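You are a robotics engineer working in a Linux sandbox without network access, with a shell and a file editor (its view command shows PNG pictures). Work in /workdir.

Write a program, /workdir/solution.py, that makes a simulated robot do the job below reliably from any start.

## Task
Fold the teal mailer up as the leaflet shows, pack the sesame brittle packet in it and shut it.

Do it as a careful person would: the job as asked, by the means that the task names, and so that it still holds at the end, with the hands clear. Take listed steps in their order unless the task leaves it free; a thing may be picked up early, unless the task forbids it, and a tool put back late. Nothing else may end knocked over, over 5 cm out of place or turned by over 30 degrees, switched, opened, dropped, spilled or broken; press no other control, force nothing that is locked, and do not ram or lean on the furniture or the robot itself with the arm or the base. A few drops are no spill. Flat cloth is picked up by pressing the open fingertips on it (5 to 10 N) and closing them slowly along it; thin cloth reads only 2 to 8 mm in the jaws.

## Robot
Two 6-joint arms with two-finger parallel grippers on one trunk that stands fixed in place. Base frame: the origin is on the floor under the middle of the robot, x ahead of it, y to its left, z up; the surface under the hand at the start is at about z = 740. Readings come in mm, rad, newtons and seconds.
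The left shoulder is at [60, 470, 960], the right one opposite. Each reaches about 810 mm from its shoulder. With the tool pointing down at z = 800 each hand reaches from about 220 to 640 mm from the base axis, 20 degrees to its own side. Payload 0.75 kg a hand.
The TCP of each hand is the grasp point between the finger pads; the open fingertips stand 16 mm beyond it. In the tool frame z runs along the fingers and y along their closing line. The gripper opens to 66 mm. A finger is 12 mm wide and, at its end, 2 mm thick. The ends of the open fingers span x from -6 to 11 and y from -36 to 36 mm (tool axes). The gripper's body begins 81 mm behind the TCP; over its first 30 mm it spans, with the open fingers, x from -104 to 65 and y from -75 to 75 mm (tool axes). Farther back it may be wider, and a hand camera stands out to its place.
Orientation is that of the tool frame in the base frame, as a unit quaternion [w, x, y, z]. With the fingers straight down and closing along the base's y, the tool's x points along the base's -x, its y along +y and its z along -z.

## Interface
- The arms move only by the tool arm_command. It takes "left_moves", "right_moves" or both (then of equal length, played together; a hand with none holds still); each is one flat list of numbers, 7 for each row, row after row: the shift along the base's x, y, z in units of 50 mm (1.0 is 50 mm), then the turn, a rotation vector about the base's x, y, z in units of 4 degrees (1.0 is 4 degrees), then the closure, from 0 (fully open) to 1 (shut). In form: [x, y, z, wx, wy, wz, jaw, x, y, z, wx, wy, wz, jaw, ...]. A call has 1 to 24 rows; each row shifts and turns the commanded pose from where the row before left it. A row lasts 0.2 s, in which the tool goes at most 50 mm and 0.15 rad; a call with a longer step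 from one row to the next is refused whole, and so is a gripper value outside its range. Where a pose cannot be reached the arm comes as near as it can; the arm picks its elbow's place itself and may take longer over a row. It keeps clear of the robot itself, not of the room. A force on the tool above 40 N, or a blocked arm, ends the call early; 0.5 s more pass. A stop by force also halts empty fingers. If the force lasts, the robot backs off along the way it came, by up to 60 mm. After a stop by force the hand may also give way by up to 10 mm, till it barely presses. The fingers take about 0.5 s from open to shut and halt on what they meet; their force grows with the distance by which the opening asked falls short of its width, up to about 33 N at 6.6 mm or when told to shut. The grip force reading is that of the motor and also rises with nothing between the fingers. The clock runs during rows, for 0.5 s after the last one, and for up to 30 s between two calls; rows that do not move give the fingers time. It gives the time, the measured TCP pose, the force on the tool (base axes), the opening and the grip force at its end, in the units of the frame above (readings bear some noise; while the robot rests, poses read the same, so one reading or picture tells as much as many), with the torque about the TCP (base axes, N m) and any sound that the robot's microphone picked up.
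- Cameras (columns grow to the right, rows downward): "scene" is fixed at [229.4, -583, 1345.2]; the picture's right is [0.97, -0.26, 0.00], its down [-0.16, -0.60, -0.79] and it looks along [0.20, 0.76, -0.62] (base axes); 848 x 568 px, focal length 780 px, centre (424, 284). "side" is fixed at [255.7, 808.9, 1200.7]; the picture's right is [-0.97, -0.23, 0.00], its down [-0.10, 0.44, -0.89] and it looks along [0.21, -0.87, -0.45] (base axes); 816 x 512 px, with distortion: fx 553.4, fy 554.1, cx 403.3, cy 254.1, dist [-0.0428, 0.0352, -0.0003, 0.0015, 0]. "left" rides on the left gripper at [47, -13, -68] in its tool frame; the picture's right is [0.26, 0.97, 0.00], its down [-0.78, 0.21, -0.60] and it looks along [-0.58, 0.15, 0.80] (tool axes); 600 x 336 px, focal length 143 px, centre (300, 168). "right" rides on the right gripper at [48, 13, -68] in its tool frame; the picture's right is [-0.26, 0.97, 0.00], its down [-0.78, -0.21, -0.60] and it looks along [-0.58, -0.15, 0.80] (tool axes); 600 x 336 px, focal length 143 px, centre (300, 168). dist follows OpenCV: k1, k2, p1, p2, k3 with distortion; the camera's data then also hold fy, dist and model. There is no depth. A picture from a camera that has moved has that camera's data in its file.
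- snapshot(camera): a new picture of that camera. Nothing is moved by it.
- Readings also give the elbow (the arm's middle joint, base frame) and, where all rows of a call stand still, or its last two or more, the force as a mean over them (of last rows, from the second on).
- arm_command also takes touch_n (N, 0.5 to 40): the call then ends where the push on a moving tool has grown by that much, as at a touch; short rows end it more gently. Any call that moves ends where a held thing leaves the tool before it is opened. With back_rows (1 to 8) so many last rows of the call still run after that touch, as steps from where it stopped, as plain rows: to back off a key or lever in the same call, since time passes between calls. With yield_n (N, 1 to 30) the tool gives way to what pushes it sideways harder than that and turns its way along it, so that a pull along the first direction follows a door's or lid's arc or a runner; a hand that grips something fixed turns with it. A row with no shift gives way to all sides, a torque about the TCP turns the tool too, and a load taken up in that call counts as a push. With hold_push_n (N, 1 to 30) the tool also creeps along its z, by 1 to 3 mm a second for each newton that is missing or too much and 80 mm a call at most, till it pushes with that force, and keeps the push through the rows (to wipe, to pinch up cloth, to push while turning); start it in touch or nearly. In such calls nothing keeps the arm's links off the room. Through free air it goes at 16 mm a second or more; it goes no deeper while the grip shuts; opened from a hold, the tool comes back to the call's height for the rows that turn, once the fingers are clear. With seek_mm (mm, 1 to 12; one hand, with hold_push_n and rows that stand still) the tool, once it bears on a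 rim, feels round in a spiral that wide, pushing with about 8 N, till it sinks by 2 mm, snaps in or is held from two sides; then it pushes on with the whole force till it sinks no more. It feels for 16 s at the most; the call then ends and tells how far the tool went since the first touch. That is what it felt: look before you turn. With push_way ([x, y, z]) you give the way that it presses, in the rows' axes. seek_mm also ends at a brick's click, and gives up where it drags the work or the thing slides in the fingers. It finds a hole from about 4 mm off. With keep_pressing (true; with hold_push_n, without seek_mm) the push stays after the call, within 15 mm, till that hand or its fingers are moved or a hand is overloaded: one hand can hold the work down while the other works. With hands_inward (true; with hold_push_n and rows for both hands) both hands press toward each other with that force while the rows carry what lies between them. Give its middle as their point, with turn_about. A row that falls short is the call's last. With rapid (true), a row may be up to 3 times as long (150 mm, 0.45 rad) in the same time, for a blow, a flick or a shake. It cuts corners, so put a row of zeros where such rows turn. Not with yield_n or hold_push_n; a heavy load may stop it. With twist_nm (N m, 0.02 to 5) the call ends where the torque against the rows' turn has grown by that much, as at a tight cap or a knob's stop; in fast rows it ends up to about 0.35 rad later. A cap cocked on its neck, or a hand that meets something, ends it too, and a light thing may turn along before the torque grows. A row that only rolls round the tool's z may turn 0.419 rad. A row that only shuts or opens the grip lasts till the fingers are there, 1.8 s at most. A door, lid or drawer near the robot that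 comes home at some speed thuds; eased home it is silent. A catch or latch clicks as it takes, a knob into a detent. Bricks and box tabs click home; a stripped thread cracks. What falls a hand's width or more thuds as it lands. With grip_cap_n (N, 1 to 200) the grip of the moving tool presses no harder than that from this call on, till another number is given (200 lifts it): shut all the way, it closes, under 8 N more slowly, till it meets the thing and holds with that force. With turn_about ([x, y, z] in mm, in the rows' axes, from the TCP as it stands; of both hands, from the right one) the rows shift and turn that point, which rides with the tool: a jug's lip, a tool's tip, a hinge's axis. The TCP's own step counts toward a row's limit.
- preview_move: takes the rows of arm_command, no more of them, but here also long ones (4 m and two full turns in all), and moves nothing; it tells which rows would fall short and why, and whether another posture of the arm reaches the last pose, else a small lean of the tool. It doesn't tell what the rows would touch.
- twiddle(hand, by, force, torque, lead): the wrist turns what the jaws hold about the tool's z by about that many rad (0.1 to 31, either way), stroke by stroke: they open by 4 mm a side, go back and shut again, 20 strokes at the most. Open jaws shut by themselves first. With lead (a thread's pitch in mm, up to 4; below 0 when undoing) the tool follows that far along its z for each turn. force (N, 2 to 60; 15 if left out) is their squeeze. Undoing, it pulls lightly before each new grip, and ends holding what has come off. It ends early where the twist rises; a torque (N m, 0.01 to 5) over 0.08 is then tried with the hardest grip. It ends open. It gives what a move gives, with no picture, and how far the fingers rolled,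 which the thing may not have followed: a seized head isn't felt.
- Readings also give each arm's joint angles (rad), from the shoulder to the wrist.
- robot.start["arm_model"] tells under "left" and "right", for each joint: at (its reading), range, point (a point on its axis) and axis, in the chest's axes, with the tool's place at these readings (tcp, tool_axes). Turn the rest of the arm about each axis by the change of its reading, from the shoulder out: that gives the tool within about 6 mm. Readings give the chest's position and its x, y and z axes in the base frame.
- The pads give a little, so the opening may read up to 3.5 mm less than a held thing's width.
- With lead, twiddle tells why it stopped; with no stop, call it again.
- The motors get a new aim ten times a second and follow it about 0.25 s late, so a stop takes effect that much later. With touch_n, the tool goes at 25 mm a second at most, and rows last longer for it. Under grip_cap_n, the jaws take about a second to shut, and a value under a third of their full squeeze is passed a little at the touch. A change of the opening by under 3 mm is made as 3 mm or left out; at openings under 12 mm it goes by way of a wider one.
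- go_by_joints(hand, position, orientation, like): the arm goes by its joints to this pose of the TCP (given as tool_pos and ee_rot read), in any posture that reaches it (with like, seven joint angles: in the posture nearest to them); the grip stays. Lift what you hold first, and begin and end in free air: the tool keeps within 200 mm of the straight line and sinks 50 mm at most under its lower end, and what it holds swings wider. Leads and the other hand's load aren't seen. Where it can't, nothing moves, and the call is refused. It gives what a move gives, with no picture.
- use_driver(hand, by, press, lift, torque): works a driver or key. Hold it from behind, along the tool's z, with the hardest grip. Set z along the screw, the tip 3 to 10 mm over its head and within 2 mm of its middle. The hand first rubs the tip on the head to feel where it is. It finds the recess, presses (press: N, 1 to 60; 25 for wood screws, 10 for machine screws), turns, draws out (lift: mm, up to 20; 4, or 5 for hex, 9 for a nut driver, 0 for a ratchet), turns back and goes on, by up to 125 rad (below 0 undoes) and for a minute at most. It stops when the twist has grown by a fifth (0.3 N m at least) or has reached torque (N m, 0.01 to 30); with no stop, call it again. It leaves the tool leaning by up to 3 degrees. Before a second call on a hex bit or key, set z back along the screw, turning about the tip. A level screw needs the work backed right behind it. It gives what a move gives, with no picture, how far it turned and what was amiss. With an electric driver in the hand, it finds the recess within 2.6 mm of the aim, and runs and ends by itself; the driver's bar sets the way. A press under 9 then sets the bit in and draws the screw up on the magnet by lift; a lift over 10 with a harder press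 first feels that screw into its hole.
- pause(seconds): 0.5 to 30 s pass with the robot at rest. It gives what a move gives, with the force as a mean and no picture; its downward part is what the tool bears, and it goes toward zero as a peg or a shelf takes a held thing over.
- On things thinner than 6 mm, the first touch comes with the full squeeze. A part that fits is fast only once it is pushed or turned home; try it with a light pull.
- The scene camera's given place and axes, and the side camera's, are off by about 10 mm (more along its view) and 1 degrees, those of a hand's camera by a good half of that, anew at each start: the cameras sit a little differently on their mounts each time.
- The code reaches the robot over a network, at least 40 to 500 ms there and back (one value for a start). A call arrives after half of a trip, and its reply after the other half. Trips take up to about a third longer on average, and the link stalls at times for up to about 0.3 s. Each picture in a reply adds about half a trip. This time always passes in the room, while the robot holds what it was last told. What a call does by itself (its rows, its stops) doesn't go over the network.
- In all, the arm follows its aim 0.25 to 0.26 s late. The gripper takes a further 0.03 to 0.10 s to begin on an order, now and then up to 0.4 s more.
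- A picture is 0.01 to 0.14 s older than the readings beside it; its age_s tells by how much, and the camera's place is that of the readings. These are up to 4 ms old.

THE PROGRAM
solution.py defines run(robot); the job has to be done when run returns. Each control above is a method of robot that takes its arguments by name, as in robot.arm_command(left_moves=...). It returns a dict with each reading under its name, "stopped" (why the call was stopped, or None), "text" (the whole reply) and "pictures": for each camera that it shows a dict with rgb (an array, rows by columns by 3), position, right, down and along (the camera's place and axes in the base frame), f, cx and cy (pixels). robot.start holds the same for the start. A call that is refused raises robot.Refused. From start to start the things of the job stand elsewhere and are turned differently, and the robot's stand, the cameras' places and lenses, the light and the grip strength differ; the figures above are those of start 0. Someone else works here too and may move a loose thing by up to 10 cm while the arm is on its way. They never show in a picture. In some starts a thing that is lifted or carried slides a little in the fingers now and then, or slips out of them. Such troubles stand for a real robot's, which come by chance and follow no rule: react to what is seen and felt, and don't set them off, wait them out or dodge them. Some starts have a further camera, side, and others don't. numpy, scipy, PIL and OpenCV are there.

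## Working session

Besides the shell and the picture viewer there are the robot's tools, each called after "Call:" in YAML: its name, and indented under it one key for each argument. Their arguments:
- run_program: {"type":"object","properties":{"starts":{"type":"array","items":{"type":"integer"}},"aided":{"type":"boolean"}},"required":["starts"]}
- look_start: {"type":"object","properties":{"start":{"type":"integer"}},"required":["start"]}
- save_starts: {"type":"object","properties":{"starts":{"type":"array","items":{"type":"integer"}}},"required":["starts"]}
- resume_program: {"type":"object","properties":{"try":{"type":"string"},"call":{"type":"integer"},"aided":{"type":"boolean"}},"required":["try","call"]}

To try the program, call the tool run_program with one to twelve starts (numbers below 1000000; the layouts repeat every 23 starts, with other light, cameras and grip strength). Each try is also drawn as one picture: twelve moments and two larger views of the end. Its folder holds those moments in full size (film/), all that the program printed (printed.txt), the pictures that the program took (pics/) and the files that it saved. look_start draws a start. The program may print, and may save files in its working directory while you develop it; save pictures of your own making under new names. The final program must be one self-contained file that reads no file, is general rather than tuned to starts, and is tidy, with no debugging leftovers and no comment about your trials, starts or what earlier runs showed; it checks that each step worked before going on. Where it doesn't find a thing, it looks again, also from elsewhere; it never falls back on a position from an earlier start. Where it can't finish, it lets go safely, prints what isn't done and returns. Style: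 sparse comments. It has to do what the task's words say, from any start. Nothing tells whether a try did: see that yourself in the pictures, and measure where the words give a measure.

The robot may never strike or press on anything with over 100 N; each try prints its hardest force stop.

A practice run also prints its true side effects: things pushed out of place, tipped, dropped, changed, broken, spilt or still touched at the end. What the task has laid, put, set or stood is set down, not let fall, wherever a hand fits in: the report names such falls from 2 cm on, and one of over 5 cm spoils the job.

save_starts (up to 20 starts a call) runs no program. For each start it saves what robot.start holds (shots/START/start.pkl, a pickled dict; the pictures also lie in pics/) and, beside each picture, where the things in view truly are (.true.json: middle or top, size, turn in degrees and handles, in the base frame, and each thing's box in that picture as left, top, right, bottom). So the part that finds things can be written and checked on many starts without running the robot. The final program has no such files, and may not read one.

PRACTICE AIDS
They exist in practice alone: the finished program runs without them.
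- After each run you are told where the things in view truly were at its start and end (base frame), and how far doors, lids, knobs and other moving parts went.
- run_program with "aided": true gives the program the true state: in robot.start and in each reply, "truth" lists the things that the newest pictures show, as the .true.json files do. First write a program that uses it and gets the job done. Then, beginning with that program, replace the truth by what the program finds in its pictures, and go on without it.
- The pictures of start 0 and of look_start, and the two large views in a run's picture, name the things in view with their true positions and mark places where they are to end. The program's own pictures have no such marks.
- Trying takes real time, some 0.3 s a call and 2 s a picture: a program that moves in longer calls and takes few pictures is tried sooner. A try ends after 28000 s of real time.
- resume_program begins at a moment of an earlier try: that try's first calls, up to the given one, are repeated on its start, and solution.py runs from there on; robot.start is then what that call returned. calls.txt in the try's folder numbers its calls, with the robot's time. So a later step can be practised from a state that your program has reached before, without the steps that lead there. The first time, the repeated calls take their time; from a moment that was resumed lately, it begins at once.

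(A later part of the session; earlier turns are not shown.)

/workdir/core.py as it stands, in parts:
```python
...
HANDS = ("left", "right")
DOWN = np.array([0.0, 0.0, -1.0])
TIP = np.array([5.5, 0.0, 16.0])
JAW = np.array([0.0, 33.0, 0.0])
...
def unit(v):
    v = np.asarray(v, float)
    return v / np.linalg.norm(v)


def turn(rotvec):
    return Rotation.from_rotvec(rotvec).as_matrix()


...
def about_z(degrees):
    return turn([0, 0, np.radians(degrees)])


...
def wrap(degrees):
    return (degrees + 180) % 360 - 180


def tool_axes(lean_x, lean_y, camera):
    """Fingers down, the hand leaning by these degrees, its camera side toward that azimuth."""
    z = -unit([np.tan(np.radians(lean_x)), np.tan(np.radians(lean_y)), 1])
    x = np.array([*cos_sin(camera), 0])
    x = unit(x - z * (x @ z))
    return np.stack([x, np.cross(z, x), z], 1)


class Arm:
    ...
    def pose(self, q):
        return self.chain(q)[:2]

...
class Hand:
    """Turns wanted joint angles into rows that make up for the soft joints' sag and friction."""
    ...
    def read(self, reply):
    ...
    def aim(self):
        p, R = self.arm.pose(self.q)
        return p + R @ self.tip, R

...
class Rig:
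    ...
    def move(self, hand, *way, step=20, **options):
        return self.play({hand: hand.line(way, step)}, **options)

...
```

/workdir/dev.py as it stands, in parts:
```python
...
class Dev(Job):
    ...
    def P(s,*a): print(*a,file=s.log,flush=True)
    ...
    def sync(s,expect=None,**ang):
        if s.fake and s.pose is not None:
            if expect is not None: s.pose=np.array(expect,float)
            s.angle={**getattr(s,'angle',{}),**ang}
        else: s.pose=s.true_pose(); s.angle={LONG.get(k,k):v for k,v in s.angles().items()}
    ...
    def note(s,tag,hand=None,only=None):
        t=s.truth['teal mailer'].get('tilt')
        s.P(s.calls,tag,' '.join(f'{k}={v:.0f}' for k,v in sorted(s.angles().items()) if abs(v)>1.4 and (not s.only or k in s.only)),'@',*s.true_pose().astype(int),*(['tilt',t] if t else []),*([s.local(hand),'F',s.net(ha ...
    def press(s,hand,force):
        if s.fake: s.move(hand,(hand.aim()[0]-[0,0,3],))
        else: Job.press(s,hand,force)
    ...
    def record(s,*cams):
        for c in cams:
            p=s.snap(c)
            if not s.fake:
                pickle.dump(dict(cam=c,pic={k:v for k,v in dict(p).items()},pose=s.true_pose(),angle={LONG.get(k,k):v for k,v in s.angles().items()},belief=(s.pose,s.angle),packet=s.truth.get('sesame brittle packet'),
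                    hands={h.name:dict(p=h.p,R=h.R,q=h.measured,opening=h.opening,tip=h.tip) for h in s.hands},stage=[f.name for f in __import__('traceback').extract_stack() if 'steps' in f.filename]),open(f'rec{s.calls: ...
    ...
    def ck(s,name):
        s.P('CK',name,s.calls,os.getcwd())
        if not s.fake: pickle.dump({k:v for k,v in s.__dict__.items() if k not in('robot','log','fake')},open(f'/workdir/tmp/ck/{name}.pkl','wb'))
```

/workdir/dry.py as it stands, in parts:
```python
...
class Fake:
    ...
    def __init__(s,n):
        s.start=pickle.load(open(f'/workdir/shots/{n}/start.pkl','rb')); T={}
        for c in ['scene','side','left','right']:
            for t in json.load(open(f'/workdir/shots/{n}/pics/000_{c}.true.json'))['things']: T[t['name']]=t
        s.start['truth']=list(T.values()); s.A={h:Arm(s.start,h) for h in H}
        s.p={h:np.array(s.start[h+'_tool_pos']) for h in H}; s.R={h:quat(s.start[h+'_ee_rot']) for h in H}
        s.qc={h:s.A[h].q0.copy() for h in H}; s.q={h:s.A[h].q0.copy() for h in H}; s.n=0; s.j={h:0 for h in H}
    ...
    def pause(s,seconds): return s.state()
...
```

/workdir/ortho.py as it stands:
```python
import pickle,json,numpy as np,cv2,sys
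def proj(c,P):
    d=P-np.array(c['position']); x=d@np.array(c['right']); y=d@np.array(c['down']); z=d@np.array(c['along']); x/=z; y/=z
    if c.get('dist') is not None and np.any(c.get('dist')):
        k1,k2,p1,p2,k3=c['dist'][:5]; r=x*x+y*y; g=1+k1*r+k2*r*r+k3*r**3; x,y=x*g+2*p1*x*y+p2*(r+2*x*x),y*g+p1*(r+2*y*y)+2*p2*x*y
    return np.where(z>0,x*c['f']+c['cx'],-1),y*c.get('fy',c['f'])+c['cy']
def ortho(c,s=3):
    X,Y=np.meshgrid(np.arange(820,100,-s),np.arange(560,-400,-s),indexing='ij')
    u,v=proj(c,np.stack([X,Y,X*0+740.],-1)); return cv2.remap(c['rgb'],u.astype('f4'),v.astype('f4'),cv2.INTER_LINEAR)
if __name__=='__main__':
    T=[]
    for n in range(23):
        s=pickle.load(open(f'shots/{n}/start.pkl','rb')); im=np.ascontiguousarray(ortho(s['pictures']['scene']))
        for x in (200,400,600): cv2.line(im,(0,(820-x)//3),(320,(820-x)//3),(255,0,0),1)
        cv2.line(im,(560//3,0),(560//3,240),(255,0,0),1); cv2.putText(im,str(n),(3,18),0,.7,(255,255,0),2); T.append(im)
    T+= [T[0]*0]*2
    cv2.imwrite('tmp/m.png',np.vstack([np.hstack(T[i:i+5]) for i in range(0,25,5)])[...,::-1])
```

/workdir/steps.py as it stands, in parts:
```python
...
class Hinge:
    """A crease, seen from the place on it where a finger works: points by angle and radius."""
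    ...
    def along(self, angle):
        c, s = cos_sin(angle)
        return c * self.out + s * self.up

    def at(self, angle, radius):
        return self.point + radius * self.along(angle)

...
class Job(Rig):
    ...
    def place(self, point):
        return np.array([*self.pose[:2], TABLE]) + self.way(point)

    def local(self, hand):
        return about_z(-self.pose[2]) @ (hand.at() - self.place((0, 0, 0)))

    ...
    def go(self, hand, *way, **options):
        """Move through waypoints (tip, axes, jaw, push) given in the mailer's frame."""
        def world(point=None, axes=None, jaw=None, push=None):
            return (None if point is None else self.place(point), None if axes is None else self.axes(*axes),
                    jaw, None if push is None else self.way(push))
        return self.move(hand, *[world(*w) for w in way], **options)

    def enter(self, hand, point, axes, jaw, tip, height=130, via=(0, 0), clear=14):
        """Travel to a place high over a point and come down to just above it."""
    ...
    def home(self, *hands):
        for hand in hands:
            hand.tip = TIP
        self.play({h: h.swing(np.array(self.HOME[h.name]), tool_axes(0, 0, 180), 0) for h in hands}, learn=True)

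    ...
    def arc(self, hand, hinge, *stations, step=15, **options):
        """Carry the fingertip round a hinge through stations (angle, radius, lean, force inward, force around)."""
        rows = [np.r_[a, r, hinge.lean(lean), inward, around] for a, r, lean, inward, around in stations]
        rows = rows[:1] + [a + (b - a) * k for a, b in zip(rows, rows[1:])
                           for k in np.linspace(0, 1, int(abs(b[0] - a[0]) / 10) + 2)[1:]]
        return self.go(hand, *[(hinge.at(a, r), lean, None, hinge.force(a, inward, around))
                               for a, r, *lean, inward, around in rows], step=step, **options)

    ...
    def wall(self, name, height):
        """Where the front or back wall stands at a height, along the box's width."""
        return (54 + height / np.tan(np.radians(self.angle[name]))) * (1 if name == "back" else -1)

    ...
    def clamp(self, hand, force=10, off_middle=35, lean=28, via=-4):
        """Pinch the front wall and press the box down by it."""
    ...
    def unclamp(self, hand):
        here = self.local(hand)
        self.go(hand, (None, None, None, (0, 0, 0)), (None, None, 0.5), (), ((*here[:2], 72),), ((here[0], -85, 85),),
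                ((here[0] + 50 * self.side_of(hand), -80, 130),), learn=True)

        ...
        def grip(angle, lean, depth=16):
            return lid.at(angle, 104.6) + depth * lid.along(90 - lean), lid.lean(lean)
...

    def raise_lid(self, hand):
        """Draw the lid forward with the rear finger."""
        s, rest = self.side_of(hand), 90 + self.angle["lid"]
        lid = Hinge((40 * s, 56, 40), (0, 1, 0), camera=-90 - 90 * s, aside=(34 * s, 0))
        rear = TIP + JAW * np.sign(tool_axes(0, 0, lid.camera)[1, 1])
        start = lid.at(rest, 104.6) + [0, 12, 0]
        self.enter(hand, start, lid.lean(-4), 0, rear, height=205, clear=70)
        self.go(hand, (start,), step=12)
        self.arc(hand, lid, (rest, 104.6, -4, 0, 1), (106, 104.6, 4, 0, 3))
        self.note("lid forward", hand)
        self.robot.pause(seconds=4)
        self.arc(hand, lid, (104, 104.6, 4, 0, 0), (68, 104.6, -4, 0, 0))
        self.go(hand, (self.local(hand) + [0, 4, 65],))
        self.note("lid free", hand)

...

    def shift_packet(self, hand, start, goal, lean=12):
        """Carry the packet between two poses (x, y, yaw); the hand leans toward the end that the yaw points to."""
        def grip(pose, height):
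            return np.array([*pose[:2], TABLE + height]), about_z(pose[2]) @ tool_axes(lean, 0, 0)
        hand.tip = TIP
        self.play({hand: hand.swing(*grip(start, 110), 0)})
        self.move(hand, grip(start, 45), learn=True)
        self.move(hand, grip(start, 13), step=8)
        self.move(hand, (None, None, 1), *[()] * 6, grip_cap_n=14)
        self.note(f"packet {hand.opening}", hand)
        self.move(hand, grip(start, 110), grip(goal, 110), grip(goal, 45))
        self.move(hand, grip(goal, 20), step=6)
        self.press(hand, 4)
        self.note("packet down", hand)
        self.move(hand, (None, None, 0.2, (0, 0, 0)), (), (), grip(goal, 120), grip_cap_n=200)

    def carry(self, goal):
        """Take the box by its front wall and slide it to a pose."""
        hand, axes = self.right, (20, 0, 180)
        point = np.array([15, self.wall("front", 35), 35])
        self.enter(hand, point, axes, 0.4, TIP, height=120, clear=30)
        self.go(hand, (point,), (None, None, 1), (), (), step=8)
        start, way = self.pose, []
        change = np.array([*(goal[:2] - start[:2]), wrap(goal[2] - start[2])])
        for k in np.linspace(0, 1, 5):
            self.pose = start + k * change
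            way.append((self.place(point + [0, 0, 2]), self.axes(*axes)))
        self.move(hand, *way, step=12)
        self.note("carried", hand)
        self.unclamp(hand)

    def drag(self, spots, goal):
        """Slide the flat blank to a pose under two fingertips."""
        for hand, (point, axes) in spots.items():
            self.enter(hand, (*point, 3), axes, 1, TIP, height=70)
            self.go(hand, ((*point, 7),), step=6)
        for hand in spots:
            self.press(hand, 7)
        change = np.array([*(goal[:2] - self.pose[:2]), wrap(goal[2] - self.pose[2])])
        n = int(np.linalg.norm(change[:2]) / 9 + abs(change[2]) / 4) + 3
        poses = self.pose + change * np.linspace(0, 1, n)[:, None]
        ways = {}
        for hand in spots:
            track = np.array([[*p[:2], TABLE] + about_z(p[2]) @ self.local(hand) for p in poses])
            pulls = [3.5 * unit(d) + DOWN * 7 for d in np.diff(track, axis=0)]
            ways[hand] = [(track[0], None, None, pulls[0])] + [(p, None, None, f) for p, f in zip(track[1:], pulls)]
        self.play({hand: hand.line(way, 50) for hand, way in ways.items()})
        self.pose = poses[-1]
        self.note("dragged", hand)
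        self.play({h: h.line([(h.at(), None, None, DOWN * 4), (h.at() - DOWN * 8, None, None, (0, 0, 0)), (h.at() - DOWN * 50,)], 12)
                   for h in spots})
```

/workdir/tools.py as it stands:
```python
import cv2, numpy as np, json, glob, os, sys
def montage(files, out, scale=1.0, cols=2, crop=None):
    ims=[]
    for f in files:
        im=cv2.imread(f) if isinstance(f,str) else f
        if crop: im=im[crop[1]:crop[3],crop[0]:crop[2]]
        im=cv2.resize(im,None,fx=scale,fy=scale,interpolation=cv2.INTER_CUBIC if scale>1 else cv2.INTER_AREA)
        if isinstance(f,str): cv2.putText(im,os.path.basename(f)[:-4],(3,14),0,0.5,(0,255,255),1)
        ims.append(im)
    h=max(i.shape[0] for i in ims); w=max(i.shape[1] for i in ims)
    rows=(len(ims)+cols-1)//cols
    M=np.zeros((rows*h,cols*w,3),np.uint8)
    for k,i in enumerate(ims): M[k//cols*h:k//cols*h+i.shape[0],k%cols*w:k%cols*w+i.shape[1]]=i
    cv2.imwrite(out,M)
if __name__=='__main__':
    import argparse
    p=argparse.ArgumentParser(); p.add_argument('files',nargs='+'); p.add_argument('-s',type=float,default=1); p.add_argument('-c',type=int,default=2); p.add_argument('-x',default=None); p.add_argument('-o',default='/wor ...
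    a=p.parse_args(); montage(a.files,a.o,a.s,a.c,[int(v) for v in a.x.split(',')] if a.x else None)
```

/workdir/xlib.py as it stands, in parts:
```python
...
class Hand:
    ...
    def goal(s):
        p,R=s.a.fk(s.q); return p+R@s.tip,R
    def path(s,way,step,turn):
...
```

```bash
cd /workdir && python3 - <<'E'
import re
s=open('steps.py').read()
a=s.index('    def raise_lid('); b=s.index('    def shift_packet(')
s=s[:a]+'''    def raise_lid(self):
        """Push the lid forward from behind, then stand the fingertips against the back wall."""
        hand, rest = self.left, 90 + self.angle["lid"]
        lid = Hinge((0, 56, 54.3), (0, 1, 0), camera=180)
        self.enter(hand, lid.at(rest, 82) + [0, 32, -12], lid.lean(54), 1, TIP, height=150, clear=0, via=(0, 35))
        self.arc(hand, lid, (rest - 12, 86, 54, 0, 0), (rest, 82, 54, 0, 1.5), (105, 84, 54, 0, 3.5))
        self.note("lid forward", hand)
        self.robot.pause(seconds=4)
        self.arc(hand, lid, (103, 84, 54, 0, 0), (68, 75, 54, 0, 0))
        self.go(hand, ((0, 70, 42),))
        self.note("lid free", hand)

    def back_up(self):
        self.go(self.left, ((0, 52, 42),), step=5)
        self.note("backed", self.left)

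    def shut(self):
        """Fold the tuck flap under and lead it into the box with the front finger, then press the lid down with the other."""
        hand, lean, opening = self.right, -22, 50
        lid = Hinge((0, 54, 54.3), (0, 1, 0), camera=180)
        front = TIP + JAW * opening / 66 * -np.sign(tool_axes(0, 0, lid.camera)[1, 1])

        def station(angle, tuck, inward=0, around=0, above=0):
            point = lid.at(angle, 104.6) + 27 * lid.along(angle + tuck) + (1.4 + above) * lid.along(angle + tuck - 90)
            return point, None, None, lid.force(angle + 15, inward, around)
        rest, tuck = 90 + self.angle["lid"], self.angle["tuck"]
        self.enter(hand, station(rest, tuck, above=10)[0], lid.lean(lean), 1 - opening / 66, front, height=215, clear=10, via=(0, -25))
        rest, tuck = 90 + self.angle["lid"], self.angle["tuck"]
        for point in ((rest, tuck), (100, tuck + 8, 3, 2), (110, 85, 10, 2), (122, 105, 14, 2.5), (135, 114, 16, 3), (150, 114, 16, 3.5), (160, 114, 16, 4)):
            self.go(hand, station(*point), step=6)
            self.note(f"shut {point[:2]} {self.local(self.left)}", hand)
        for v, z, force in ((-50, 66, 2), (-66, 64, 5), (-68, 50, 7), (-68, 37, 10)):
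            self.go(hand, ((0, v, z), None, None, DOWN * force), step=6)
            self.note(f"down {z}", hand)
        self.robot.pause(seconds=10)
        self.note("pressed", hand)
        self.go(hand, (self.local(hand), None, None, (0, 0, 0)), (self.local(hand) + [0, -20, 80],), step=10)
        self.note("left", hand)
        self.go(self.left, ((0, 80, 50),), ((0, 130, 130),))

'''+s[b:]
a=s.index('    def carry('); b=s.index('    def drag(')
s=s[:a]+'''    def slide(self, hand, goal):
        """Slide the box to a pose by the wall that the hand pinches."""
        point, axes = self.local(hand), about_z(-self.pose[2]) @ hand.aim()[1]
        start, way = self.pose, []
        change = np.array([*(goal[:2] - start[:2]), wrap(goal[2] - start[2])])
        for k in np.linspace(0, 1, 7):
            self.pose = start + k * change
            way.append((self.place(point + [0, 0, 2]), self.way(axes), None, (0, 0, 0)))
        self.move(hand, *way, step=12)
        self.note("slid", hand)

    def carry(self, goal):
        hand = self.right
        point = np.array([15, self.wall("front", 35), 35])
        self.enter(hand, point, (20, 0, 180), 0.4, TIP, height=120, clear=30)
        self.go(hand, (point,), (None, None, 1), (), (), step=8)
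        self.slide(hand, goal)
        self.unclamp(hand)

'''+s[b:]
s=s.replace("def shift_packet(self, hand, start, goal, lean=12):","def shift_packet(self, hand, start, goal, via, lean=12):")
s=s.replace("grip(start, 110), grip(goal, 110), grip(goal, 45))","grip(start, 35), grip(via, 35), grip(via, 85), grip(goal, 85), grip(goal, 45))")
open('steps.py','w').write(s)
E
cat > solution.py <<'E'
import sys; sys.path.insert(0,'/workdir')
from dev import *
def run(robot):
    j=Dev(robot,'r'); L,R=j.hands; j.only=['w+','w-','lid','T']
    j.home(L); j.shift_packet(R,(498,-252,-153),(*j.pose[:2],j.pose[2]),(*j.place((170,-5,0))[:2],j.pose[2]),6); j.record('right'); j.P(j.truth['sesame brittle packet']); j.sync(); j.ck('s')
    j.go(R,((30,-90,130),)); j.clamp(R,12,-8,10,via=-25); j.slide(R,np.array([375,-15,-15.])); j.press(R,10); j.raise_lid(); j.sync(lid=-10); j.unclamp(R); j.back_up(); j.record('scene'); j.sync(); j.ck('t')
    j.shut(); j.home(L,R); j.robot.pause(seconds=20); j.record('scene'); j.note('end'); j.P(j.truth['sesame brittle packet'])
E
python3 dry.py 19
```

```text
dry ok 382
run:5 shift_packet:408 {right lid: 5}
run:6 slide:418 {right lid: 3}
run:6 raise_lid:359 {left lid: 1, hands: 5}
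run:6 raise_lid:362 {hands: 5, left lid: 0}
run:6 raise_lid:363 {left lid: 1}
run:7 shut:383 {right lid: 1}
```

Call:
resume_program:
  try: "051_start19"
  call: 332
  aided: true

```text
start 19: the program ran to its end; ended at 824 s after 52 calls; force stops 0; side effects: none; picture: runs/053_start19/film.png
truly, at the start (base frame, mm): teal mailer middle [420.0, -13.0, 741.0], turned 4.0 degrees; sesame brittle packet middle [466.0, -183.0, 753.0], turned -156.0 degrees; teal mailer inside top [420.0, -9.0, 743.0], turned 4.0 degrees; pleated sleeve middle [505.0, -400.0, 782.0], turned 90.0 degrees; carbon cartridge middle [395.0, -365.0, 776.0], turned 90.0 degrees; teal mailer left lid wing middle [315.0, 141.0, 741.0], turned to 0.0 degrees (shut 90.0, open 0.0); teal mailer left back ear middle [309.0, 59.0, 741.0], turned to 0.0 degrees (shut 90.0, open 0.0); teal mailer lid middle [409.0, 146.0, 741.0], turned to -0.0 degrees (shut 90.0, open 0.0); teal mailer back wall middle [414.0, 67.0, 741.0], turned to -0.0 degrees (shut 90.0, open 0.0); teal mailer tuck flap middle [404.0, 221.0, 741.0], turned to -0.0 degrees (shut 90.0, open 0.0); teal mailer left outer wall middle [308.0, -21.0, 741.0], turned to -0.0 degrees (shut 90.0, open 0.0); teal mailer left wall top middle [278.0, -23.0, 741.0], turned to 0.0 degrees (shut 90.0, open 0.0); teal mailer left inner wall middle [249.0, -25.0, 741.0], turned to 0.0 degrees (shut 90.0, open 0.0); teal mailer right lid wing middle [502.0, 154.0, 741.0], turned to 0.0 degrees (shut 90.0, open 0.0); teal mailer right back ear middle [520.0, 73.0, 741.0], turned to 0.0 degrees (shut 90.0, open 0.0); filter lever middle [286.0, -360.0, 749.0], turned -120.0 degrees
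truly, at the end (base frame, mm): teal mailer middle [369.0, -68.0, 741.0], turned -14.0 degrees; sesame brittle packet middle [375.0, -62.0, 756.0], turned -14.0 degrees; teal mailer inside top [370.0, -65.0, 743.0], turned -14.0 degrees; teal mailer tuck flap middle [374.0, -50.0, 906.0], turned to 64.3 degrees (shut 90.0, open 0.0); teal mailer right lid wing middle [448.0, -59.0, 845.0], turned to 90.7 degrees (shut 90.0, open 0.0); teal mailer left lid wing middle [304.0, -24.0, 845.0], turned to 92.7 degrees (shut 90.0, open 0.0); teal mailer lid middle [380.0, -23.0, 847.0], turned to 5.7 degrees (shut 90.0, open 0.0); teal mailer front wall middle [356.0, -121.0, 768.0], turned to 90.2 degrees (shut 90.0, open 0.0); carbon cartridge middle [395.0, -365.0, 776.0], turned 90.0 degrees; teal mailer right wall top middle [450.0, -88.0, 795.0], turned to 82.2 degrees (shut 90.0, open 0.0); teal mailer left wall top middle [289.0, -49.0, 795.0], turned to 81.2 degrees (shut 90.0, open 0.0); holder bar middle [385.0, 371.0, 750.0], turned -180.0 degrees; filter lever middle [286.0, -360.0, 749.0], turned -120.0 degrees; teal mailer right inner wall middle [446.0, -87.0, 769.0], turned to 97.0 degrees (shut 90.0, open 0.0); teal mailer right outer wall middle [453.0, -89.0, 768.0], turned to 89.5 degrees (shut 90.0, open 0.0); teal mailer left inner wall middle [293.0, -50.0, 770.0], turned to 97.9 degrees (shut 90.0, open 0.0)
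truly, parts that move: teal mailer left lid wing turns from 90 (shut) to 0 (open) degrees: 0 at the start, 0 to 92.8 on the way, 92.7 at the end; teal mailer left back ear turns from 90 (shut) to 0 (open) degrees: 0 at the start, 0 to 89.5 on the way, 89.5 at the end; teal mailer lid turns from 90 (shut) to 0 (open) degrees: -0 at the start, -44 to 36.9 on the way, 5.7 at the end; teal mailer back wall turns from 90 (shut) to 0 (open) degrees: -0 at the start, -0 to 91.5 on the way, 91.2 at the end; teal mailer tuck flap turns from 90 (shut) to 0 (open) degrees: -0 at the start, -0 to 116.1 on the way, 64.3 at the end; teal mailer left outer wall turns from 90 (shut) to 0 (open) degrees: -0 at the start, -0 to 89.5 on the way, 89.5 at the end; teal mailer left wall top turns from 90 (shut) to 0 (open) degrees: 0 at the start, 0 to 81.2 on the way, 81.2 at the end; teal mailer left inner wall turns from 90 (shut) to 0 (open) degrees: 0 at the start, 0 to 98.1 on the way, 97.9 at the end
```

```bash
cd /workdir && ./lg 190; python3 tools.py $(ls runs/053*/pics/*.png | tail -4) -s 0.65 -c 2
```

```text
337 packet 47.7 T=57 lid=-44 w+=91 w-=93 @ 361 9 -91 [261.4 141.   11.4] F [-1  1  7] max 4 6
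342 packet down T=57 lid=-44 w+=91 w-=93 @ 361 9 -91 [ 4.2 -2.5 13.3] F [-2  0 10] max 4 10
{'name': 'sesame brittle packet', 'centre': [358.0, 6.0, 756.0], 'size': [105.0, 48.0, 26.0], 'yaw': -91.0, 'tilt': 0, 'foot_top_z': [743.0, 769.0]}
CK s 344 /workdir/runs/053_start19
351 clamped T=57 lid=-43 w+=91 w-=93 @ 362 9 -91 [ -7.  -51.8  27.9] F [ 2 -2 14] max 3 14
352 slid T=57 lid=-43 w+=91 w-=93 @ 376 -15 -15 [ -4.9 -52.5  29.2] F [ -6 -13   2] max 2 14
357 lid forward T=57 lid=12 w+=91 w-=93 @ 376 -15 -14 tilt 1 [ -1.7  32.5 134.7] F [-9  5  3] max 11 15
360 lid free T=56 w+=91 w-=93 @ 376 -15 -14 [ 0.9 69.7 41.6] F [-6  3  4] max 7 16
362 backed T=54 lid=-3 w+=91 w-=93 @ 376 -17 -15 [ 1.2 52.  41. ] F [-8  5  5] max 10 13
CK t 363 /workdir/runs/053_start19
367 shut (84.5, 52.1) [ 0.5 53.4 41. ] T=52 lid=-6 w+=91 w-=93 @ 376 -17 -15 [ -0.7  46.5 178. ] F [1 3 5] max 7 5
368 shut (100, 60.1) [ 0.8 53.2 41. ] T=61 lid=13 w+=91 w-=93 @ 376 -17 -15 [  0.2  10.2 164.3] F [ 7 15  2] max 6 17
369 shut (110, 85) [ 0.9 53.2 40.8] T=94 lid=24 w+=91 w-=93 @ 376 -17 -15 [  0.6  -8.6 140.8] F [ 6 12  4] max 5 13
370 shut (122, 105) [ 1.1 52.9 40.6] T=116 lid=36 w+=91 w-=93 @ 376 -17 -15 [  0.5 -19.5 120.2] F [5 9 5] max 6 11
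371 shut (135, 114) [ 1.1 52.9 40.5] T=78 lid=28 w+=91 w-=93 @ 375 -17 -15 [ -2.4 -25.1  97.3] F [2 3 5] max 3 6
372 shut (150, 114) [ 1.  52.6 40.3] T=66 lid=34 w+=91 w-=93 @ 375 -17 -15 [ -3.  -26.8  83.8] F [2 5 9] max 4 10
373 shut (160, 114) [ 1.  52.5 40.2] T=73 lid=34 w+=91 w-=93 @ 375 -17 -15 [ -2.4 -24.1  78.6] F [-1  3 11] max 3 11
374 down 66 T=72 lid=34 w+=91 w-=93 @ 375 -33 -14 [  1.7 -40.1  79.3] F [ 3 10  2] max 4 10
375 down 64 T=69 lid=35 w+=91 w-=93 @ 372 -47 -14 [  2.1 -55.6  78.6] F [ 3 10  6] max 3 12
376 down 50 T=74 lid=36 w+=91 w-=93 @ 372 -47 -14 [  2.9 -53.6  73.3] F [-2  2 26] max 3 26
377 down 37 T=82 lid=36 w+=91 w-=93 @ 372 -47 -14 [  3.5 -49.9  68.3] F [-4  2 32] max 3 32
378 pressed T=83 lid=37 w+=91 w-=93 @ 373 -47 -14 [  3.5 -49.9  68.3] F [-4  2 32] max 3 32
  > 379 ['stopped in row 6 (right hand): the held thing left the tool; the commanded pose is now the measured one']
380 left T=64 lid=6 w+=91 w-=93 @ 369 -68 -14 [  7.4 -62.9 157.1] F [ 1  0 -6] max 3 5
384 end T=64 lid=6 w+=91 w-=93 @ 369 -68 -14
{'name': 'sesame brittle packet', 'centre': [375.0, -62.0, 756.0], 'size': [105.0, 48.0, 26.0], 'yaw': -14.0, 'tilt': 0, 'foot_top_z': [743.0, 769.0]}
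```

View /workdir/tmp/m.png

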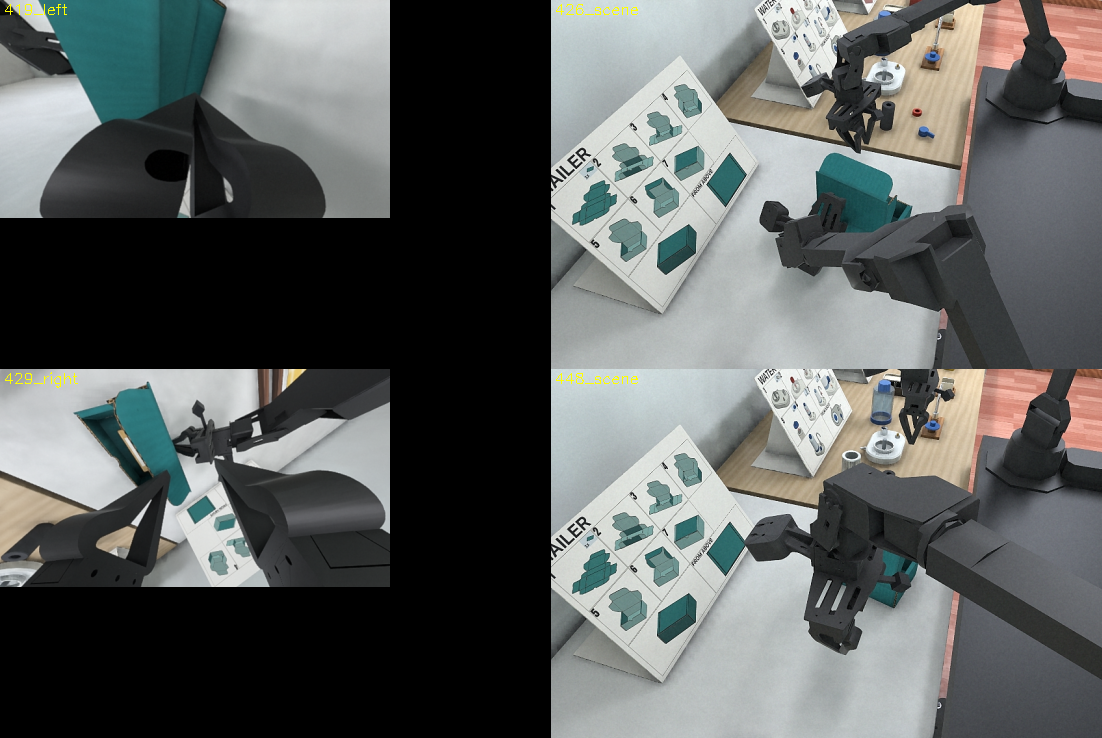

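```bash
cd /workdir && python3 - <<'E'
s=open('steps.py').read()
a=s.index('    def shut('); b=s.index('    def shift_packet(')
s=s[:a]+'''    def shut(self):
        """Lead the lid down by its tuck flap, squeeze that under between both fingers and press the lid home."""
        hand, lean = self.right, -20
        lid = Hinge((0, 54, 54.3), (0, 1, 0), camera=180)
        across = lid.along(-lean)

        def station(angle, tuck, slack, inward=0, around=0, above=0):
            front = lid.at(angle, 104.6) + 28 * lid.along(angle + tuck) + (1.4 + above) * lid.along(angle + tuck - 90)
            normal = lid.along(angle - 90)
            opening = max((1.4 - (front - lid.point) @ normal) / (across @ normal) + slack, 46 if slack > 5 else 0)
            return front + across * opening / 2, None, 1 - opening / 66, lid.force(angle + 15, inward, around)
        first = station(90 + self.angle["lid"], self.angle["tuck"], 15, above=10)
        self.enter(hand, first[0], lid.lean(lean), first[2], TIP, height=225, clear=10, via=(0, -25))
        rest, tuck = 90 + self.angle["lid"], self.angle["tuck"]
        for point in ((rest, tuck, 15), (100, tuck + 6, 15, 1, 1.5), (115, 75, 15, 3, 2), (130, 85, 8, 6, 2.5), (143, 90, 0, 6, 3),
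                      (145, 114, -1, 8, 3), (152, 114, -1, 8, 3.5), (160, 112, -1, 8, 4)):
            self.go(hand, station(*point), step=5, learn=True)
            self.note(f"shut {point[:2]} {hand.opening} {station(*point)[0]}", hand)
        rear = self.local(hand) + across * hand.opening / 2
        for point, lean, opening, force in ((rear, -8, 50, 4), ((-12, 79), -8, 60, 4), ((-12, 66), -8, 60, 7), ((-12, 55), -8, 60, 10)):
            self.go(hand, ((0, *point[-2:]) - lid.along(-lean) * opening / 2, lid.lean(lean), 1 - opening / 66, DOWN * force), step=5)
            self.note(f"down", hand)
        self.robot.pause(seconds=10)
        self.note("pressed", hand)
        self.go(hand, (self.local(hand), None, None, (0, 0, 0)), (self.local(hand) + [0, -20, 80],), step=10)
        self.note("left", hand)
        self.go(self.left, ((0, 80, 50),), ((0, 130, 130),))

'''+s[b:]
open('steps.py','w').write(s)
E
cat > solution.py <<'E'
import sys; sys.path.insert(0,'/workdir')
from dev import *
def run(robot):
    j=Dev(robot,'t'); L,R=j.hands; j.only=['w+','w-','lid','T']
    j.shut(); j.go(L,((-100,250,200),)); j.robot.pause(seconds=20); j.record('scene','right'); j.note('end'); j.P(j.truth['sesame brittle packet'])
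E
python3 dry.py 19
```

```text
dry ok 385
run:5 shut:386 {right lid: 1}
run:5 shut:390 {right lid: 0}
```

Call:
resume_program:
  try: "053_start19"
  call: 363
  aided: true

```text
start 19: the program ran to its end; ended at 826 s after 22 calls; force stops 0; side effects: none; picture: runs/054_start19/film.png
truly, at the start (base frame, mm): teal mailer middle [420.0, -13.0, 741.0], turned 4.0 degrees; sesame brittle packet middle [466.0, -183.0, 753.0], turned -156.0 degrees; teal mailer inside top [420.0, -9.0, 743.0], turned 4.0 degrees; pleated sleeve middle [505.0, -400.0, 782.0], turned 90.0 degrees; carbon cartridge middle [395.0, -365.0, 776.0], turned 90.0 degrees; teal mailer left lid wing middle [315.0, 141.0, 741.0], turned to 0.0 degrees (shut 90.0, open 0.0); teal mailer left back ear middle [309.0, 59.0, 741.0], turned to 0.0 degrees (shut 90.0, open 0.0); teal mailer lid middle [409.0, 146.0, 741.0], turned to -0.0 degrees (shut 90.0, open 0.0); teal mailer back wall middle [414.0, 67.0, 741.0], turned to -0.0 degrees (shut 90.0, open 0.0); teal mailer tuck flap middle [404.0, 221.0, 741.0], turned to -0.0 degrees (shut 90.0, open 0.0); teal mailer left outer wall middle [308.0, -21.0, 741.0], turned to -0.0 degrees (shut 90.0, open 0.0); teal mailer left wall top middle [278.0, -23.0, 741.0], turned to 0.0 degrees (shut 90.0, open 0.0); teal mailer left inner wall middle [249.0, -25.0, 741.0], turned to 0.0 degrees (shut 90.0, open 0.0); teal mailer right lid wing middle [502.0, 154.0, 741.0], turned to 0.0 degrees (shut 90.0, open 0.0); teal mailer right back ear middle [520.0, 73.0, 741.0], turned to 0.0 degrees (shut 90.0, open 0.0); filter lever middle [286.0, -360.0, 749.0], turned -120.0 degrees
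truly, at the end (base frame, mm): teal mailer middle [371.0, -24.0, 741.0], turned -15.0 degrees; sesame brittle packet middle [374.0, -25.0, 756.0], turned -15.0 degrees; teal mailer inside top [372.0, -20.0, 743.0], turned -15.0 degrees; teal mailer lid middle [371.0, -24.0, 792.0], turned to 91.5 degrees (shut 90.0, open 0.0); teal mailer front wall middle [357.0, -77.0, 768.0], turned to 89.4 degrees (shut 90.0, open 0.0); teal mailer tuck flap middle [358.0, -74.0, 767.0], turned to 88.0 degrees (shut 90.0, open 0.0); teal mailer right wall top middle [451.0, -45.0, 795.0], turned to 82.2 degrees (shut 90.0, open 0.0); teal mailer left wall top middle [291.0, -3.0, 795.0], turned to 81.2 degrees (shut 90.0, open 0.0); teal mailer right lid wing middle [443.0, -43.0, 773.0], turned to 90.7 degrees (shut 90.0, open 0.0); teal mailer right inner wall middle [447.0, -45.0, 769.0], turned to 97.0 degrees (shut 90.0, open 0.0); teal mailer left lid wing middle [300.0, -5.0, 773.0], turned to 92.7 degrees (shut 90.0, open 0.0); teal mailer left front ear middle [283.0, -33.0, 767.0], turned to 89.5 degrees (shut 90.0, open 0.0); teal mailer right outer wall middle [454.0, -46.0, 768.0], turned to 89.5 degrees (shut 90.0, open 0.0); teal mailer left inner wall middle [295.0, -4.0, 770.0], turned to 97.9 degrees (shut 90.0, open 0.0); teal mailer left outer wall middle [288.0, -2.0, 768.0], turned to 89.5 degrees (shut 90.0, open 0.0); teal mailer back wall middle [385.0, 28.0, 768.0], turned to 91.0 degrees (shut 90.0, open 0.0)
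truly, parts that move: teal mailer left lid wing turns from 90 (shut) to 0 (open) degrees: 0 at the start, 0 to 92.8 on the way, 92.7 at the end; teal mailer left back ear turns from 90 (shut) to 0 (open) degrees: 0 at the start, 0 to 89.5 on the way, 89.5 at the end; teal mailer lid turns from 90 (shut) to 0 (open) degrees: -0 at the start, -44 to 91.5 on the way, 91.5 at the end; teal mailer back wall turns from 90 (shut) to 0 (open) degrees: -0 at the start, -0 to 91.1 on the way, 91 at the end; teal mailer tuck flap turns from 90 (shut) to 0 (open) degrees: -0 at the start, -0 to 113.7 on the way, 88 at the end; teal mailer left outer wall turns from 90 (shut) to 0 (open) degrees: -0 at the start, -0 to 89.5 on the way, 89.5 at the end; teal mailer left wall top turns from 90 (shut) to 0 (open) degrees: 0 at the start, 0 to 81.2 on the way, 81.2 at the end; teal mailer left inner wall turns from 90 (shut) to 0 (open) degrees: 0 at the start, 0 to 98.1 on the way, 97.9 at the end
```

```bash
cd /workdir && ./lg 190; python3 tools.py $(ls runs/054*/pics/*.png | tail -2) -s 0.7 -c 2
```

```text
367 shut (86.2, 52.3) 45.8 [  0.   62.5 186.1] T=53 lid=-4 w+=91 w-=93 @ 376 -17 -15 [  1.6  63.2 185.9] F [ 8 21  2] max 7 22
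368 shut (100, 58.3) 45.8 [  0.   32.  176.8] T=58 lid=11 w+=91 w-=93 @ 376 -17 -15 [  1.4  31.2 175.3] F [ 7 18  2] max 7 19
369 shut (115, 75) 45.8 [  0.    3.6 153.5] T=73 lid=27 w+=91 w-=93 @ 376 -17 -15 [  1.    2.8 152.2] F [ 6 13  2] max 5 14
370 shut (130, 85) 45.8 [  0.  -15.4 127.4] T=84 lid=41 w+=91 w-=93 @ 375 -17 -15 [  1.2 -14.8 127.8] F [ 6 10  2] max 4 12
371 shut (143, 90) 36.5 [  0.  -31.  101.7] T=90 lid=53 w+=91 w-=93 @ 375 -17 -15 [  0.5 -29.2 102.8] F [ 6 10  0] max 6 11
372 shut (145, 114) 33.9 [  0.  -23.1  92.7] T=112 lid=58 w+=91 w-=93 @ 375 -16 -15 [ -0.2 -24.1  90.6] F [ -4 -15   4] max 7 16
373 shut (152, 114) 37.4 [  0.  -24.8  81.7] T=113 lid=63 w+=91 w-=93 @ 375 -16 -15 [ -0.4 -24.1  81.6] F [ 2 -2  6] max 6 6
374 shut (160, 112) 41.0 [  0.  -24.8  69.3] T=114 lid=69 w+=91 w-=93 @ 375 -16 -15 [ -0.5 -23.8  70.9] F [ 1 -1  7] max 6 7
375 down T=102 lid=68 w+=91 w-=93 @ 373 -18 -15 [ -1.9 -30.6  74. ] F [ -4 -10   3] max 4 11
376 down T=102 lid=68 w+=91 w-=93 @ 371 -24 -15 [ -2.3 -42.6  73.8] F [ 5 15 -1] max 5 15
377 down T=94 lid=85 w+=91 w-=93 @ 371 -24 -15 [ -2.3 -46.6  56.1] F [1 3 6] max 5 7
378 down T=88 lid=92 w+=91 w-=93 @ 371 -25 -15 [ -2.3 -47.4  49.2] F [-2 -5 16] max 5 17
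379 pressed T=88 lid=92 w+=91 w-=93 @ 371 -24 -15 [ -2.3 -47.4  49.2] F [-2 -5 16] max 5 17
380 left T=88 lid=92 w+=91 w-=93 @ 371 -24 -15 [ -3.5 -68.8 129.9] F [-2 -1 -6] max 2 6
385 end T=88 lid=92 w+=91 w-=93 @ 371 -24 -15
{'name': 'sesame brittle packet', 'centre': [374.0, -25.0, 756.0], 'size': [105.0, 48.0, 26.0], 'yaw': -15.0, 'tilt': 0, 'foot_top_z': [743.0, 769.0]}
```

View /workdir/tmp/m.png

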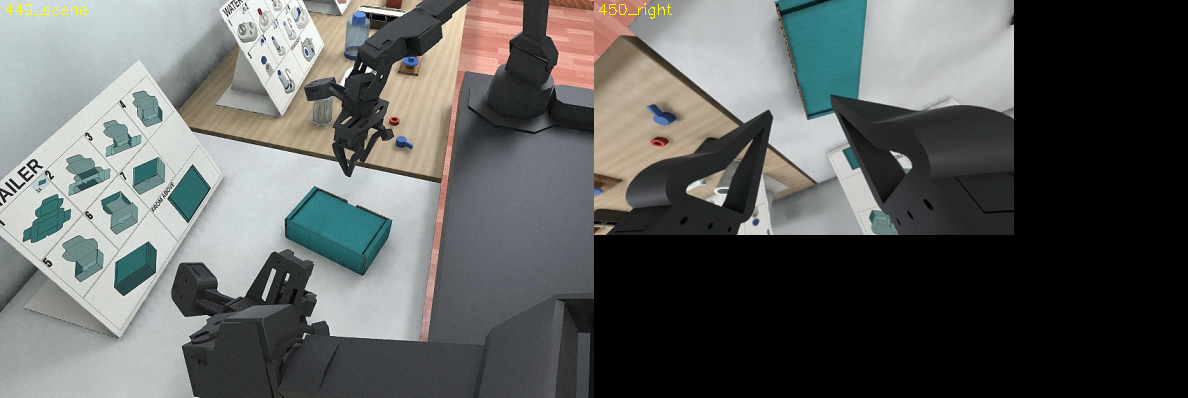

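```bash
cd /workdir && cp steps.py tmp/steps_v1.py && cp core.py tmp/core_v1.py && ls runs/*/rec*.pkl | wc -l && python3 - <<'E'
import pickle,numpy as np,cv2
from core import *
T=[]
for n,h in [(0,'left'),(0,'right'),(3,'left'),(7,'right'),(12,'left'),(19,'right')]:
    s=pickle.load(open(f'shots/{n}/start.pkl','rb')); c=s['pictures'][h]; H=Hand(s,h)
    R=np.array([c['right'],c['down'],c['along']]).T
    im=cv2.resize(c['rgb'][70:210,200:400],None,fx=3,fy=3,interpolation=cv2.INTER_CUBIC)
    for y in (-33,33):
        for x in (11,0):
            d=(H.p+H.R@[x,y,16]-c['position'])@R; u=d[:2]/d[2]*c['f']+[c['cx'],c['cy']]
            cv2.circle(im,tuple(((u-[200,70])*3).astype(int)),3,(255,0,0) if x else (0,255,0),-1)
    print(n,h,c['rgb'].shape,c['f'],c['cx'],c['cy'],c.get('dist'),((c['position']-H.p)@H.R).round(1),H.opening,[k for k in c])
    T.append(im[...,::-1])
cv2.imwrite('tmp/m.png',np.vstack([np.hstack(T[i:i+2]) for i in (0,2,4)]))
E
```

```text
116
0 left (336, 600, 3) 143.0 300.0 168.0 None [ 47.6 -13.1 -67.6] 66.1 ['position', 'right', 'down', 'along', 'f', 'cx', 'cy', 'age_s', 'rgb']
0 right (336, 600, 3) 143.0 300.0 168.0 None [ 47.6  12.9 -66.2] 66.1 ['position', 'right', 'down', 'along', 'f', 'cx', 'cy', 'age_s', 'rgb']
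3 left (336, 600, 3) 143.0 300.0 168.0 None [ 47.4 -12.6 -67.6] 66.1 ['position', 'right', 'down', 'along', 'f', 'cx', 'cy', 'age_s', 'rgb']
7 right (336, 600, 3) 143.0 300.0 168.0 None [ 47.6  12.4 -66.9] 66.0 ['position', 'right', 'down', 'along', 'f', 'cx', 'cy', 'age_s', 'rgb']
12 left (336, 600, 3) 143.0 300.0 168.0 None [ 47.4 -12.9 -67.7] 66.0 ['position', 'right', 'down', 'along', 'f', 'cx', 'cy', 'age_s', 'rgb']
19 right (336, 600, 3) 143.0 300.0 168.0 None [ 47.5  12.5 -66.5] 65.9 ['position', 'right', 'down', 'along', 'f', 'cx', 'cy', 'age_s', 'rgb']
```

View /workdir/tmp/m.png

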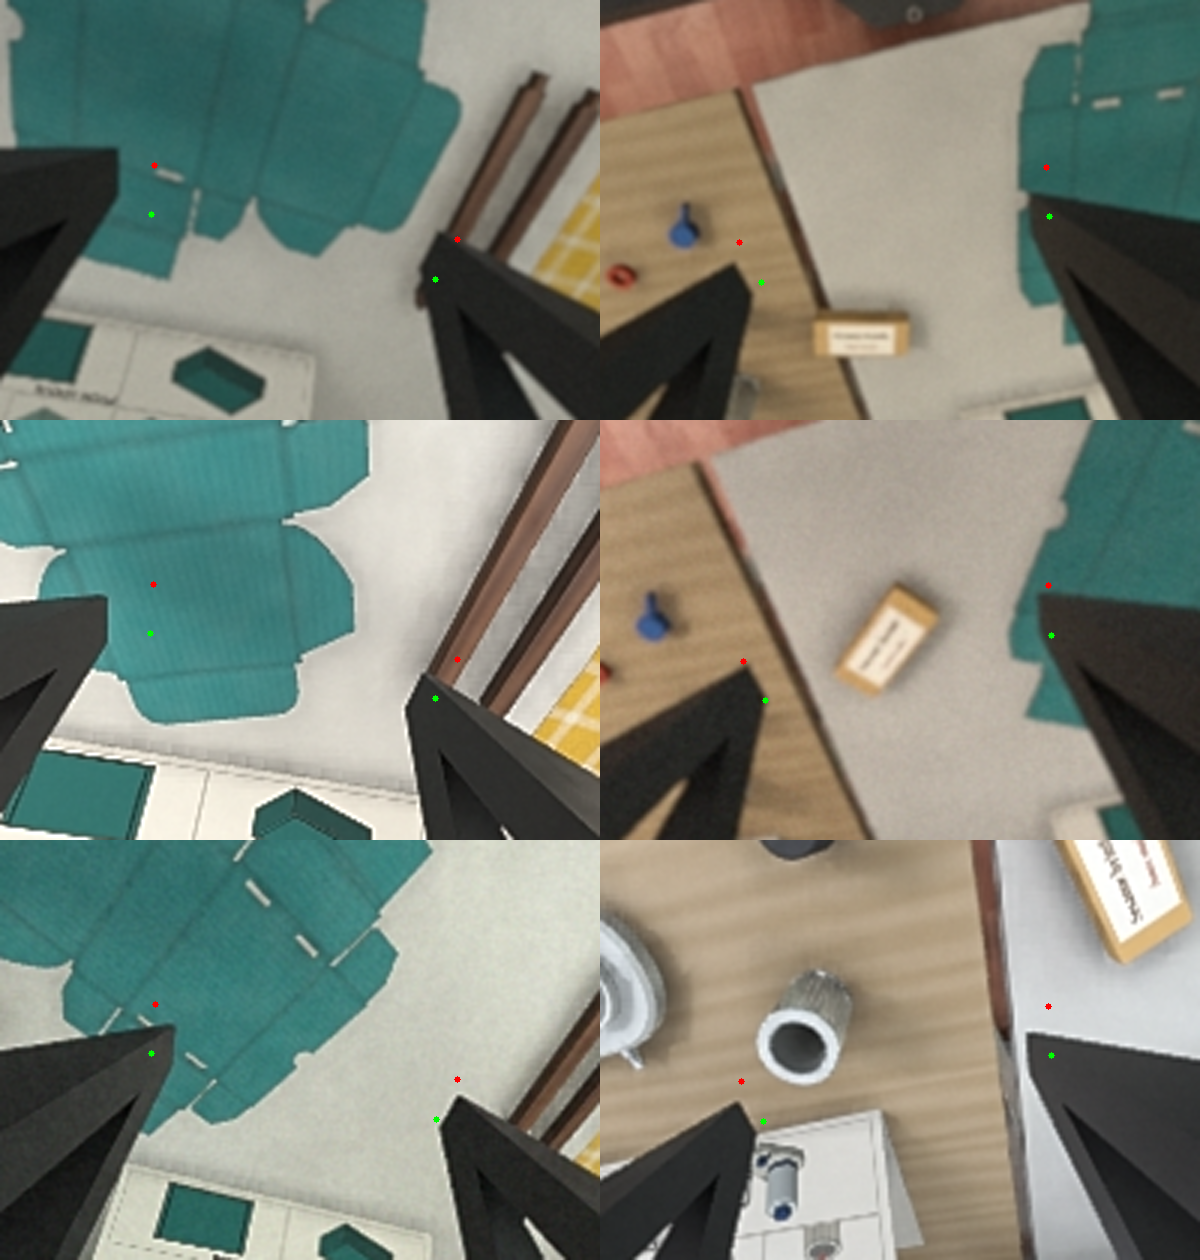

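```bash
cd /workdir && cat > tmp/fing.py <<'E'
import sys; sys.path.insert(0,'/workdir')
import pickle,numpy as np,cv2
from core import *
from scipy.optimize import least_squares
np.set_printoptions(precision=2,suppress=True,linewidth=200)
def samp(im,p): return cv2.remap(im,p[...,0].astype('f4'),p[...,1].astype('f4'),cv2.INTER_LINEAR,borderMode=cv2.BORDER_REPLICATE)
def model(m,o):
    # m: x apex, x heel, inner slope x, inner slope y, outer slope x, outer slope y, outer y0
    P=[];T=[]
    for s in (-1,1):
        segs=[((m[1]-m[2]*24,s*(o+m[3]*24),-8),(m[1]-m[2]*2,s*(o+m[3]*2),14),10),((m[1]+2,s*o,16),(m[0]-2,s*o,16),6),((m[0]+m[4]*3,s*(o+m[6]+m[5]*3),13),(m[0]+m[4]*20,s*(o+m[6]+m[5]*20),-4),10)]
        for a,b,n in segs: P.append(np.linspace(a,b,n)); T+=[s*unit(np.subtract(b,a))]*n
    return np.vstack(P),np.array(T)
D=[]
for n in range(23):
    s=pickle.load(open(f'/workdir/shots/{n}/start.pkl','rb'))
    for h in HANDS:
        c=s['pictures'][h]; H=Hand(s,h); R=H.R.T@np.array([c['right'],c['down'],c['along']]).T; p=(c['position']-H.p)@H.R
        D.append(dict(n=n,h=h,c=c,R=Rotation.from_matrix(R).as_matrix(),p=p,o=H.opening/2,L=cv2.GaussianBlur(c['rgb'].max(2).astype('f4'),(0,0),.6)))
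def px(d,P,x):
    c=(P-d['p']-x[:3])@(turn(x[3:])@d['R']); return c[...,:2]/c[...,2:]*d['c']['f']+[d['c']['cx']-.5,d['c']['cy']-.5]
m=np.array([11,0,.55,.08,.19,.5,1.5])
for d in D:
    P,T=model(m,d['o']); u=px(d,P,np.zeros(6)); t=px(d,P+T,np.zeros(6))-u; N=t[:,::-1]*[1,-1]/np.linalg.norm(t,axis=1,keepdims=True); d['N']=N
    g=np.arange(-15,15.1,1.5); G=np.stack(np.meshgrid(g,g,g),-1).reshape(-1,3); U=px(d,P-G[:,None],np.zeros(6)); Lg=np.log(d['L']+10)
    sc=np.clip(samp(Lg,U+2*N)-samp(Lg,U-2*N),-.2,.4).mean(1); d['x']=np.r_[G[sc.argmax()],0,0,0]; d['sc']=sc.max()
print(np.array([d['sc'] for d in D]))
for it in range(4):
    for d in D:
        P,T=model(m,d['o']); u=px(d,P,d['x']); t=np.arange(-4,4.1,.25); V=samp(d['L'],u[:,None]+t[:,None]*d['N'][:,None]); g=V[:,4:]-V[:,:-4]; t=t[2:-2]
        w=np.maximum(g-.6*g.max(1,keepdims=True),0)+1e-9; d['e']=u+((w*t).sum(1)/w.sum(1))[:,None]*d['N']; d['w']=(g.max(1)>5)*1.
    def res(z,m=None):
        m=z[:7]; o=[]
        for i,d in enumerate(D):
            x=z[7+6*i:13+6*i]; o+=[((px(d,model(m,d['o'])[0],x)-d['e'])*d['N']).sum(1)*d['w']/.4,x/[5,5,5,.009,.009,.009]]
        return np.concatenate(o+[(m-[11,0,.55,.08,.19,.5,1.5])/[1,2,.2,.1,.1,.2,1]])
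    from scipy.sparse import lil_matrix
    S=lil_matrix((58*len(D)+7,7+6*len(D)),dtype=int); S[:,:7]=1
    for i in range(len(D)): S[58*i:58*i+58,7+6*i:13+6*i]=1
    r=least_squares(res,np.r_[m,np.concatenate([d['x'] for d in D])],jac_sparsity=S,loss='soft_l1',x_scale='jac',max_nfev=25); m=r.x[:7]
    for i,d in enumerate(D): d['x']=r.x[7+6*i:13+6*i]
    print(m,np.median(np.abs(r.fun))*.4)
X=np.array([d['x'] for d in D]); X[:,3:]*=57.3
for k in (0,1): print(X[k::2].mean(0),X[k::2].std(0))
print(np.median(r.fun[:-7].reshape(-1,58)[0::2,:52],0)*.4)
E
time python3 tmp/fing.py
```

```text
[0.31 0.35 0.34 0.34 0.36 0.35 0.33 0.36 0.32 0.31 0.32 0.35 0.36 0.34 0.36 0.37 0.37 0.33 0.32 0.33 0.32 0.33 0.31 0.33 0.32 0.36 0.33 0.29 0.36 0.37 0.35 0.36 0.36 0.34 0.35 0.38 0.31 0.37 0.32
 0.35 0.36 0.36 0.34 0.31 0.35 0.35]
[ 7.94 -0.63  0.38  0.11  0.24  0.31  3.9 ] 0.11735622849376387
[ 7.88 -1.38  0.34  0.1   0.23  0.39  3.63] 0.09613687849689574
[ 7.93 -1.29  0.35  0.1   0.23  0.36  3.34] 0.09611984900442716
[ 7.88 -1.32  0.35  0.1   0.23  0.37  3.54] 0.09387853899957121
[ 1.46 -0.17 -0.96 -0.04 -0.02 -0.09] [5.51 3.54 5.89 0.42 0.34 0.27]
[ 1.28  0.48 -2.31  0.06 -0.    0.07] [4.46 3.03 5.05 0.5  0.3  0.29]
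[ 0.02 -0.02 -0.07  0.01  0.03  0.01  0.02  0.04 -0.02 -0.01 -0.08 -0.06  0.03  0.04  0.07  0.1  -0.04 -0.05 -0.05  0.   -0.02  0.02 -0.02  0.03 -0.    0.02 -0.04 -0.   -0.02  0.01  0.04  0.04  0.06
  0.06  0.01  0.09 -0.01 -0.01  0.01 -0.01 -0.05 -0.04  0.03  0.04  0.01 -0.04 -0.06 -0.04 -0.03  0.02 -0.    0.  ]
real	0m7.878s
user	0m7.790s
sys	0m0.252s
```

```bash
cd /workdir && python3 ortho.py
```

```text
(no output)
```

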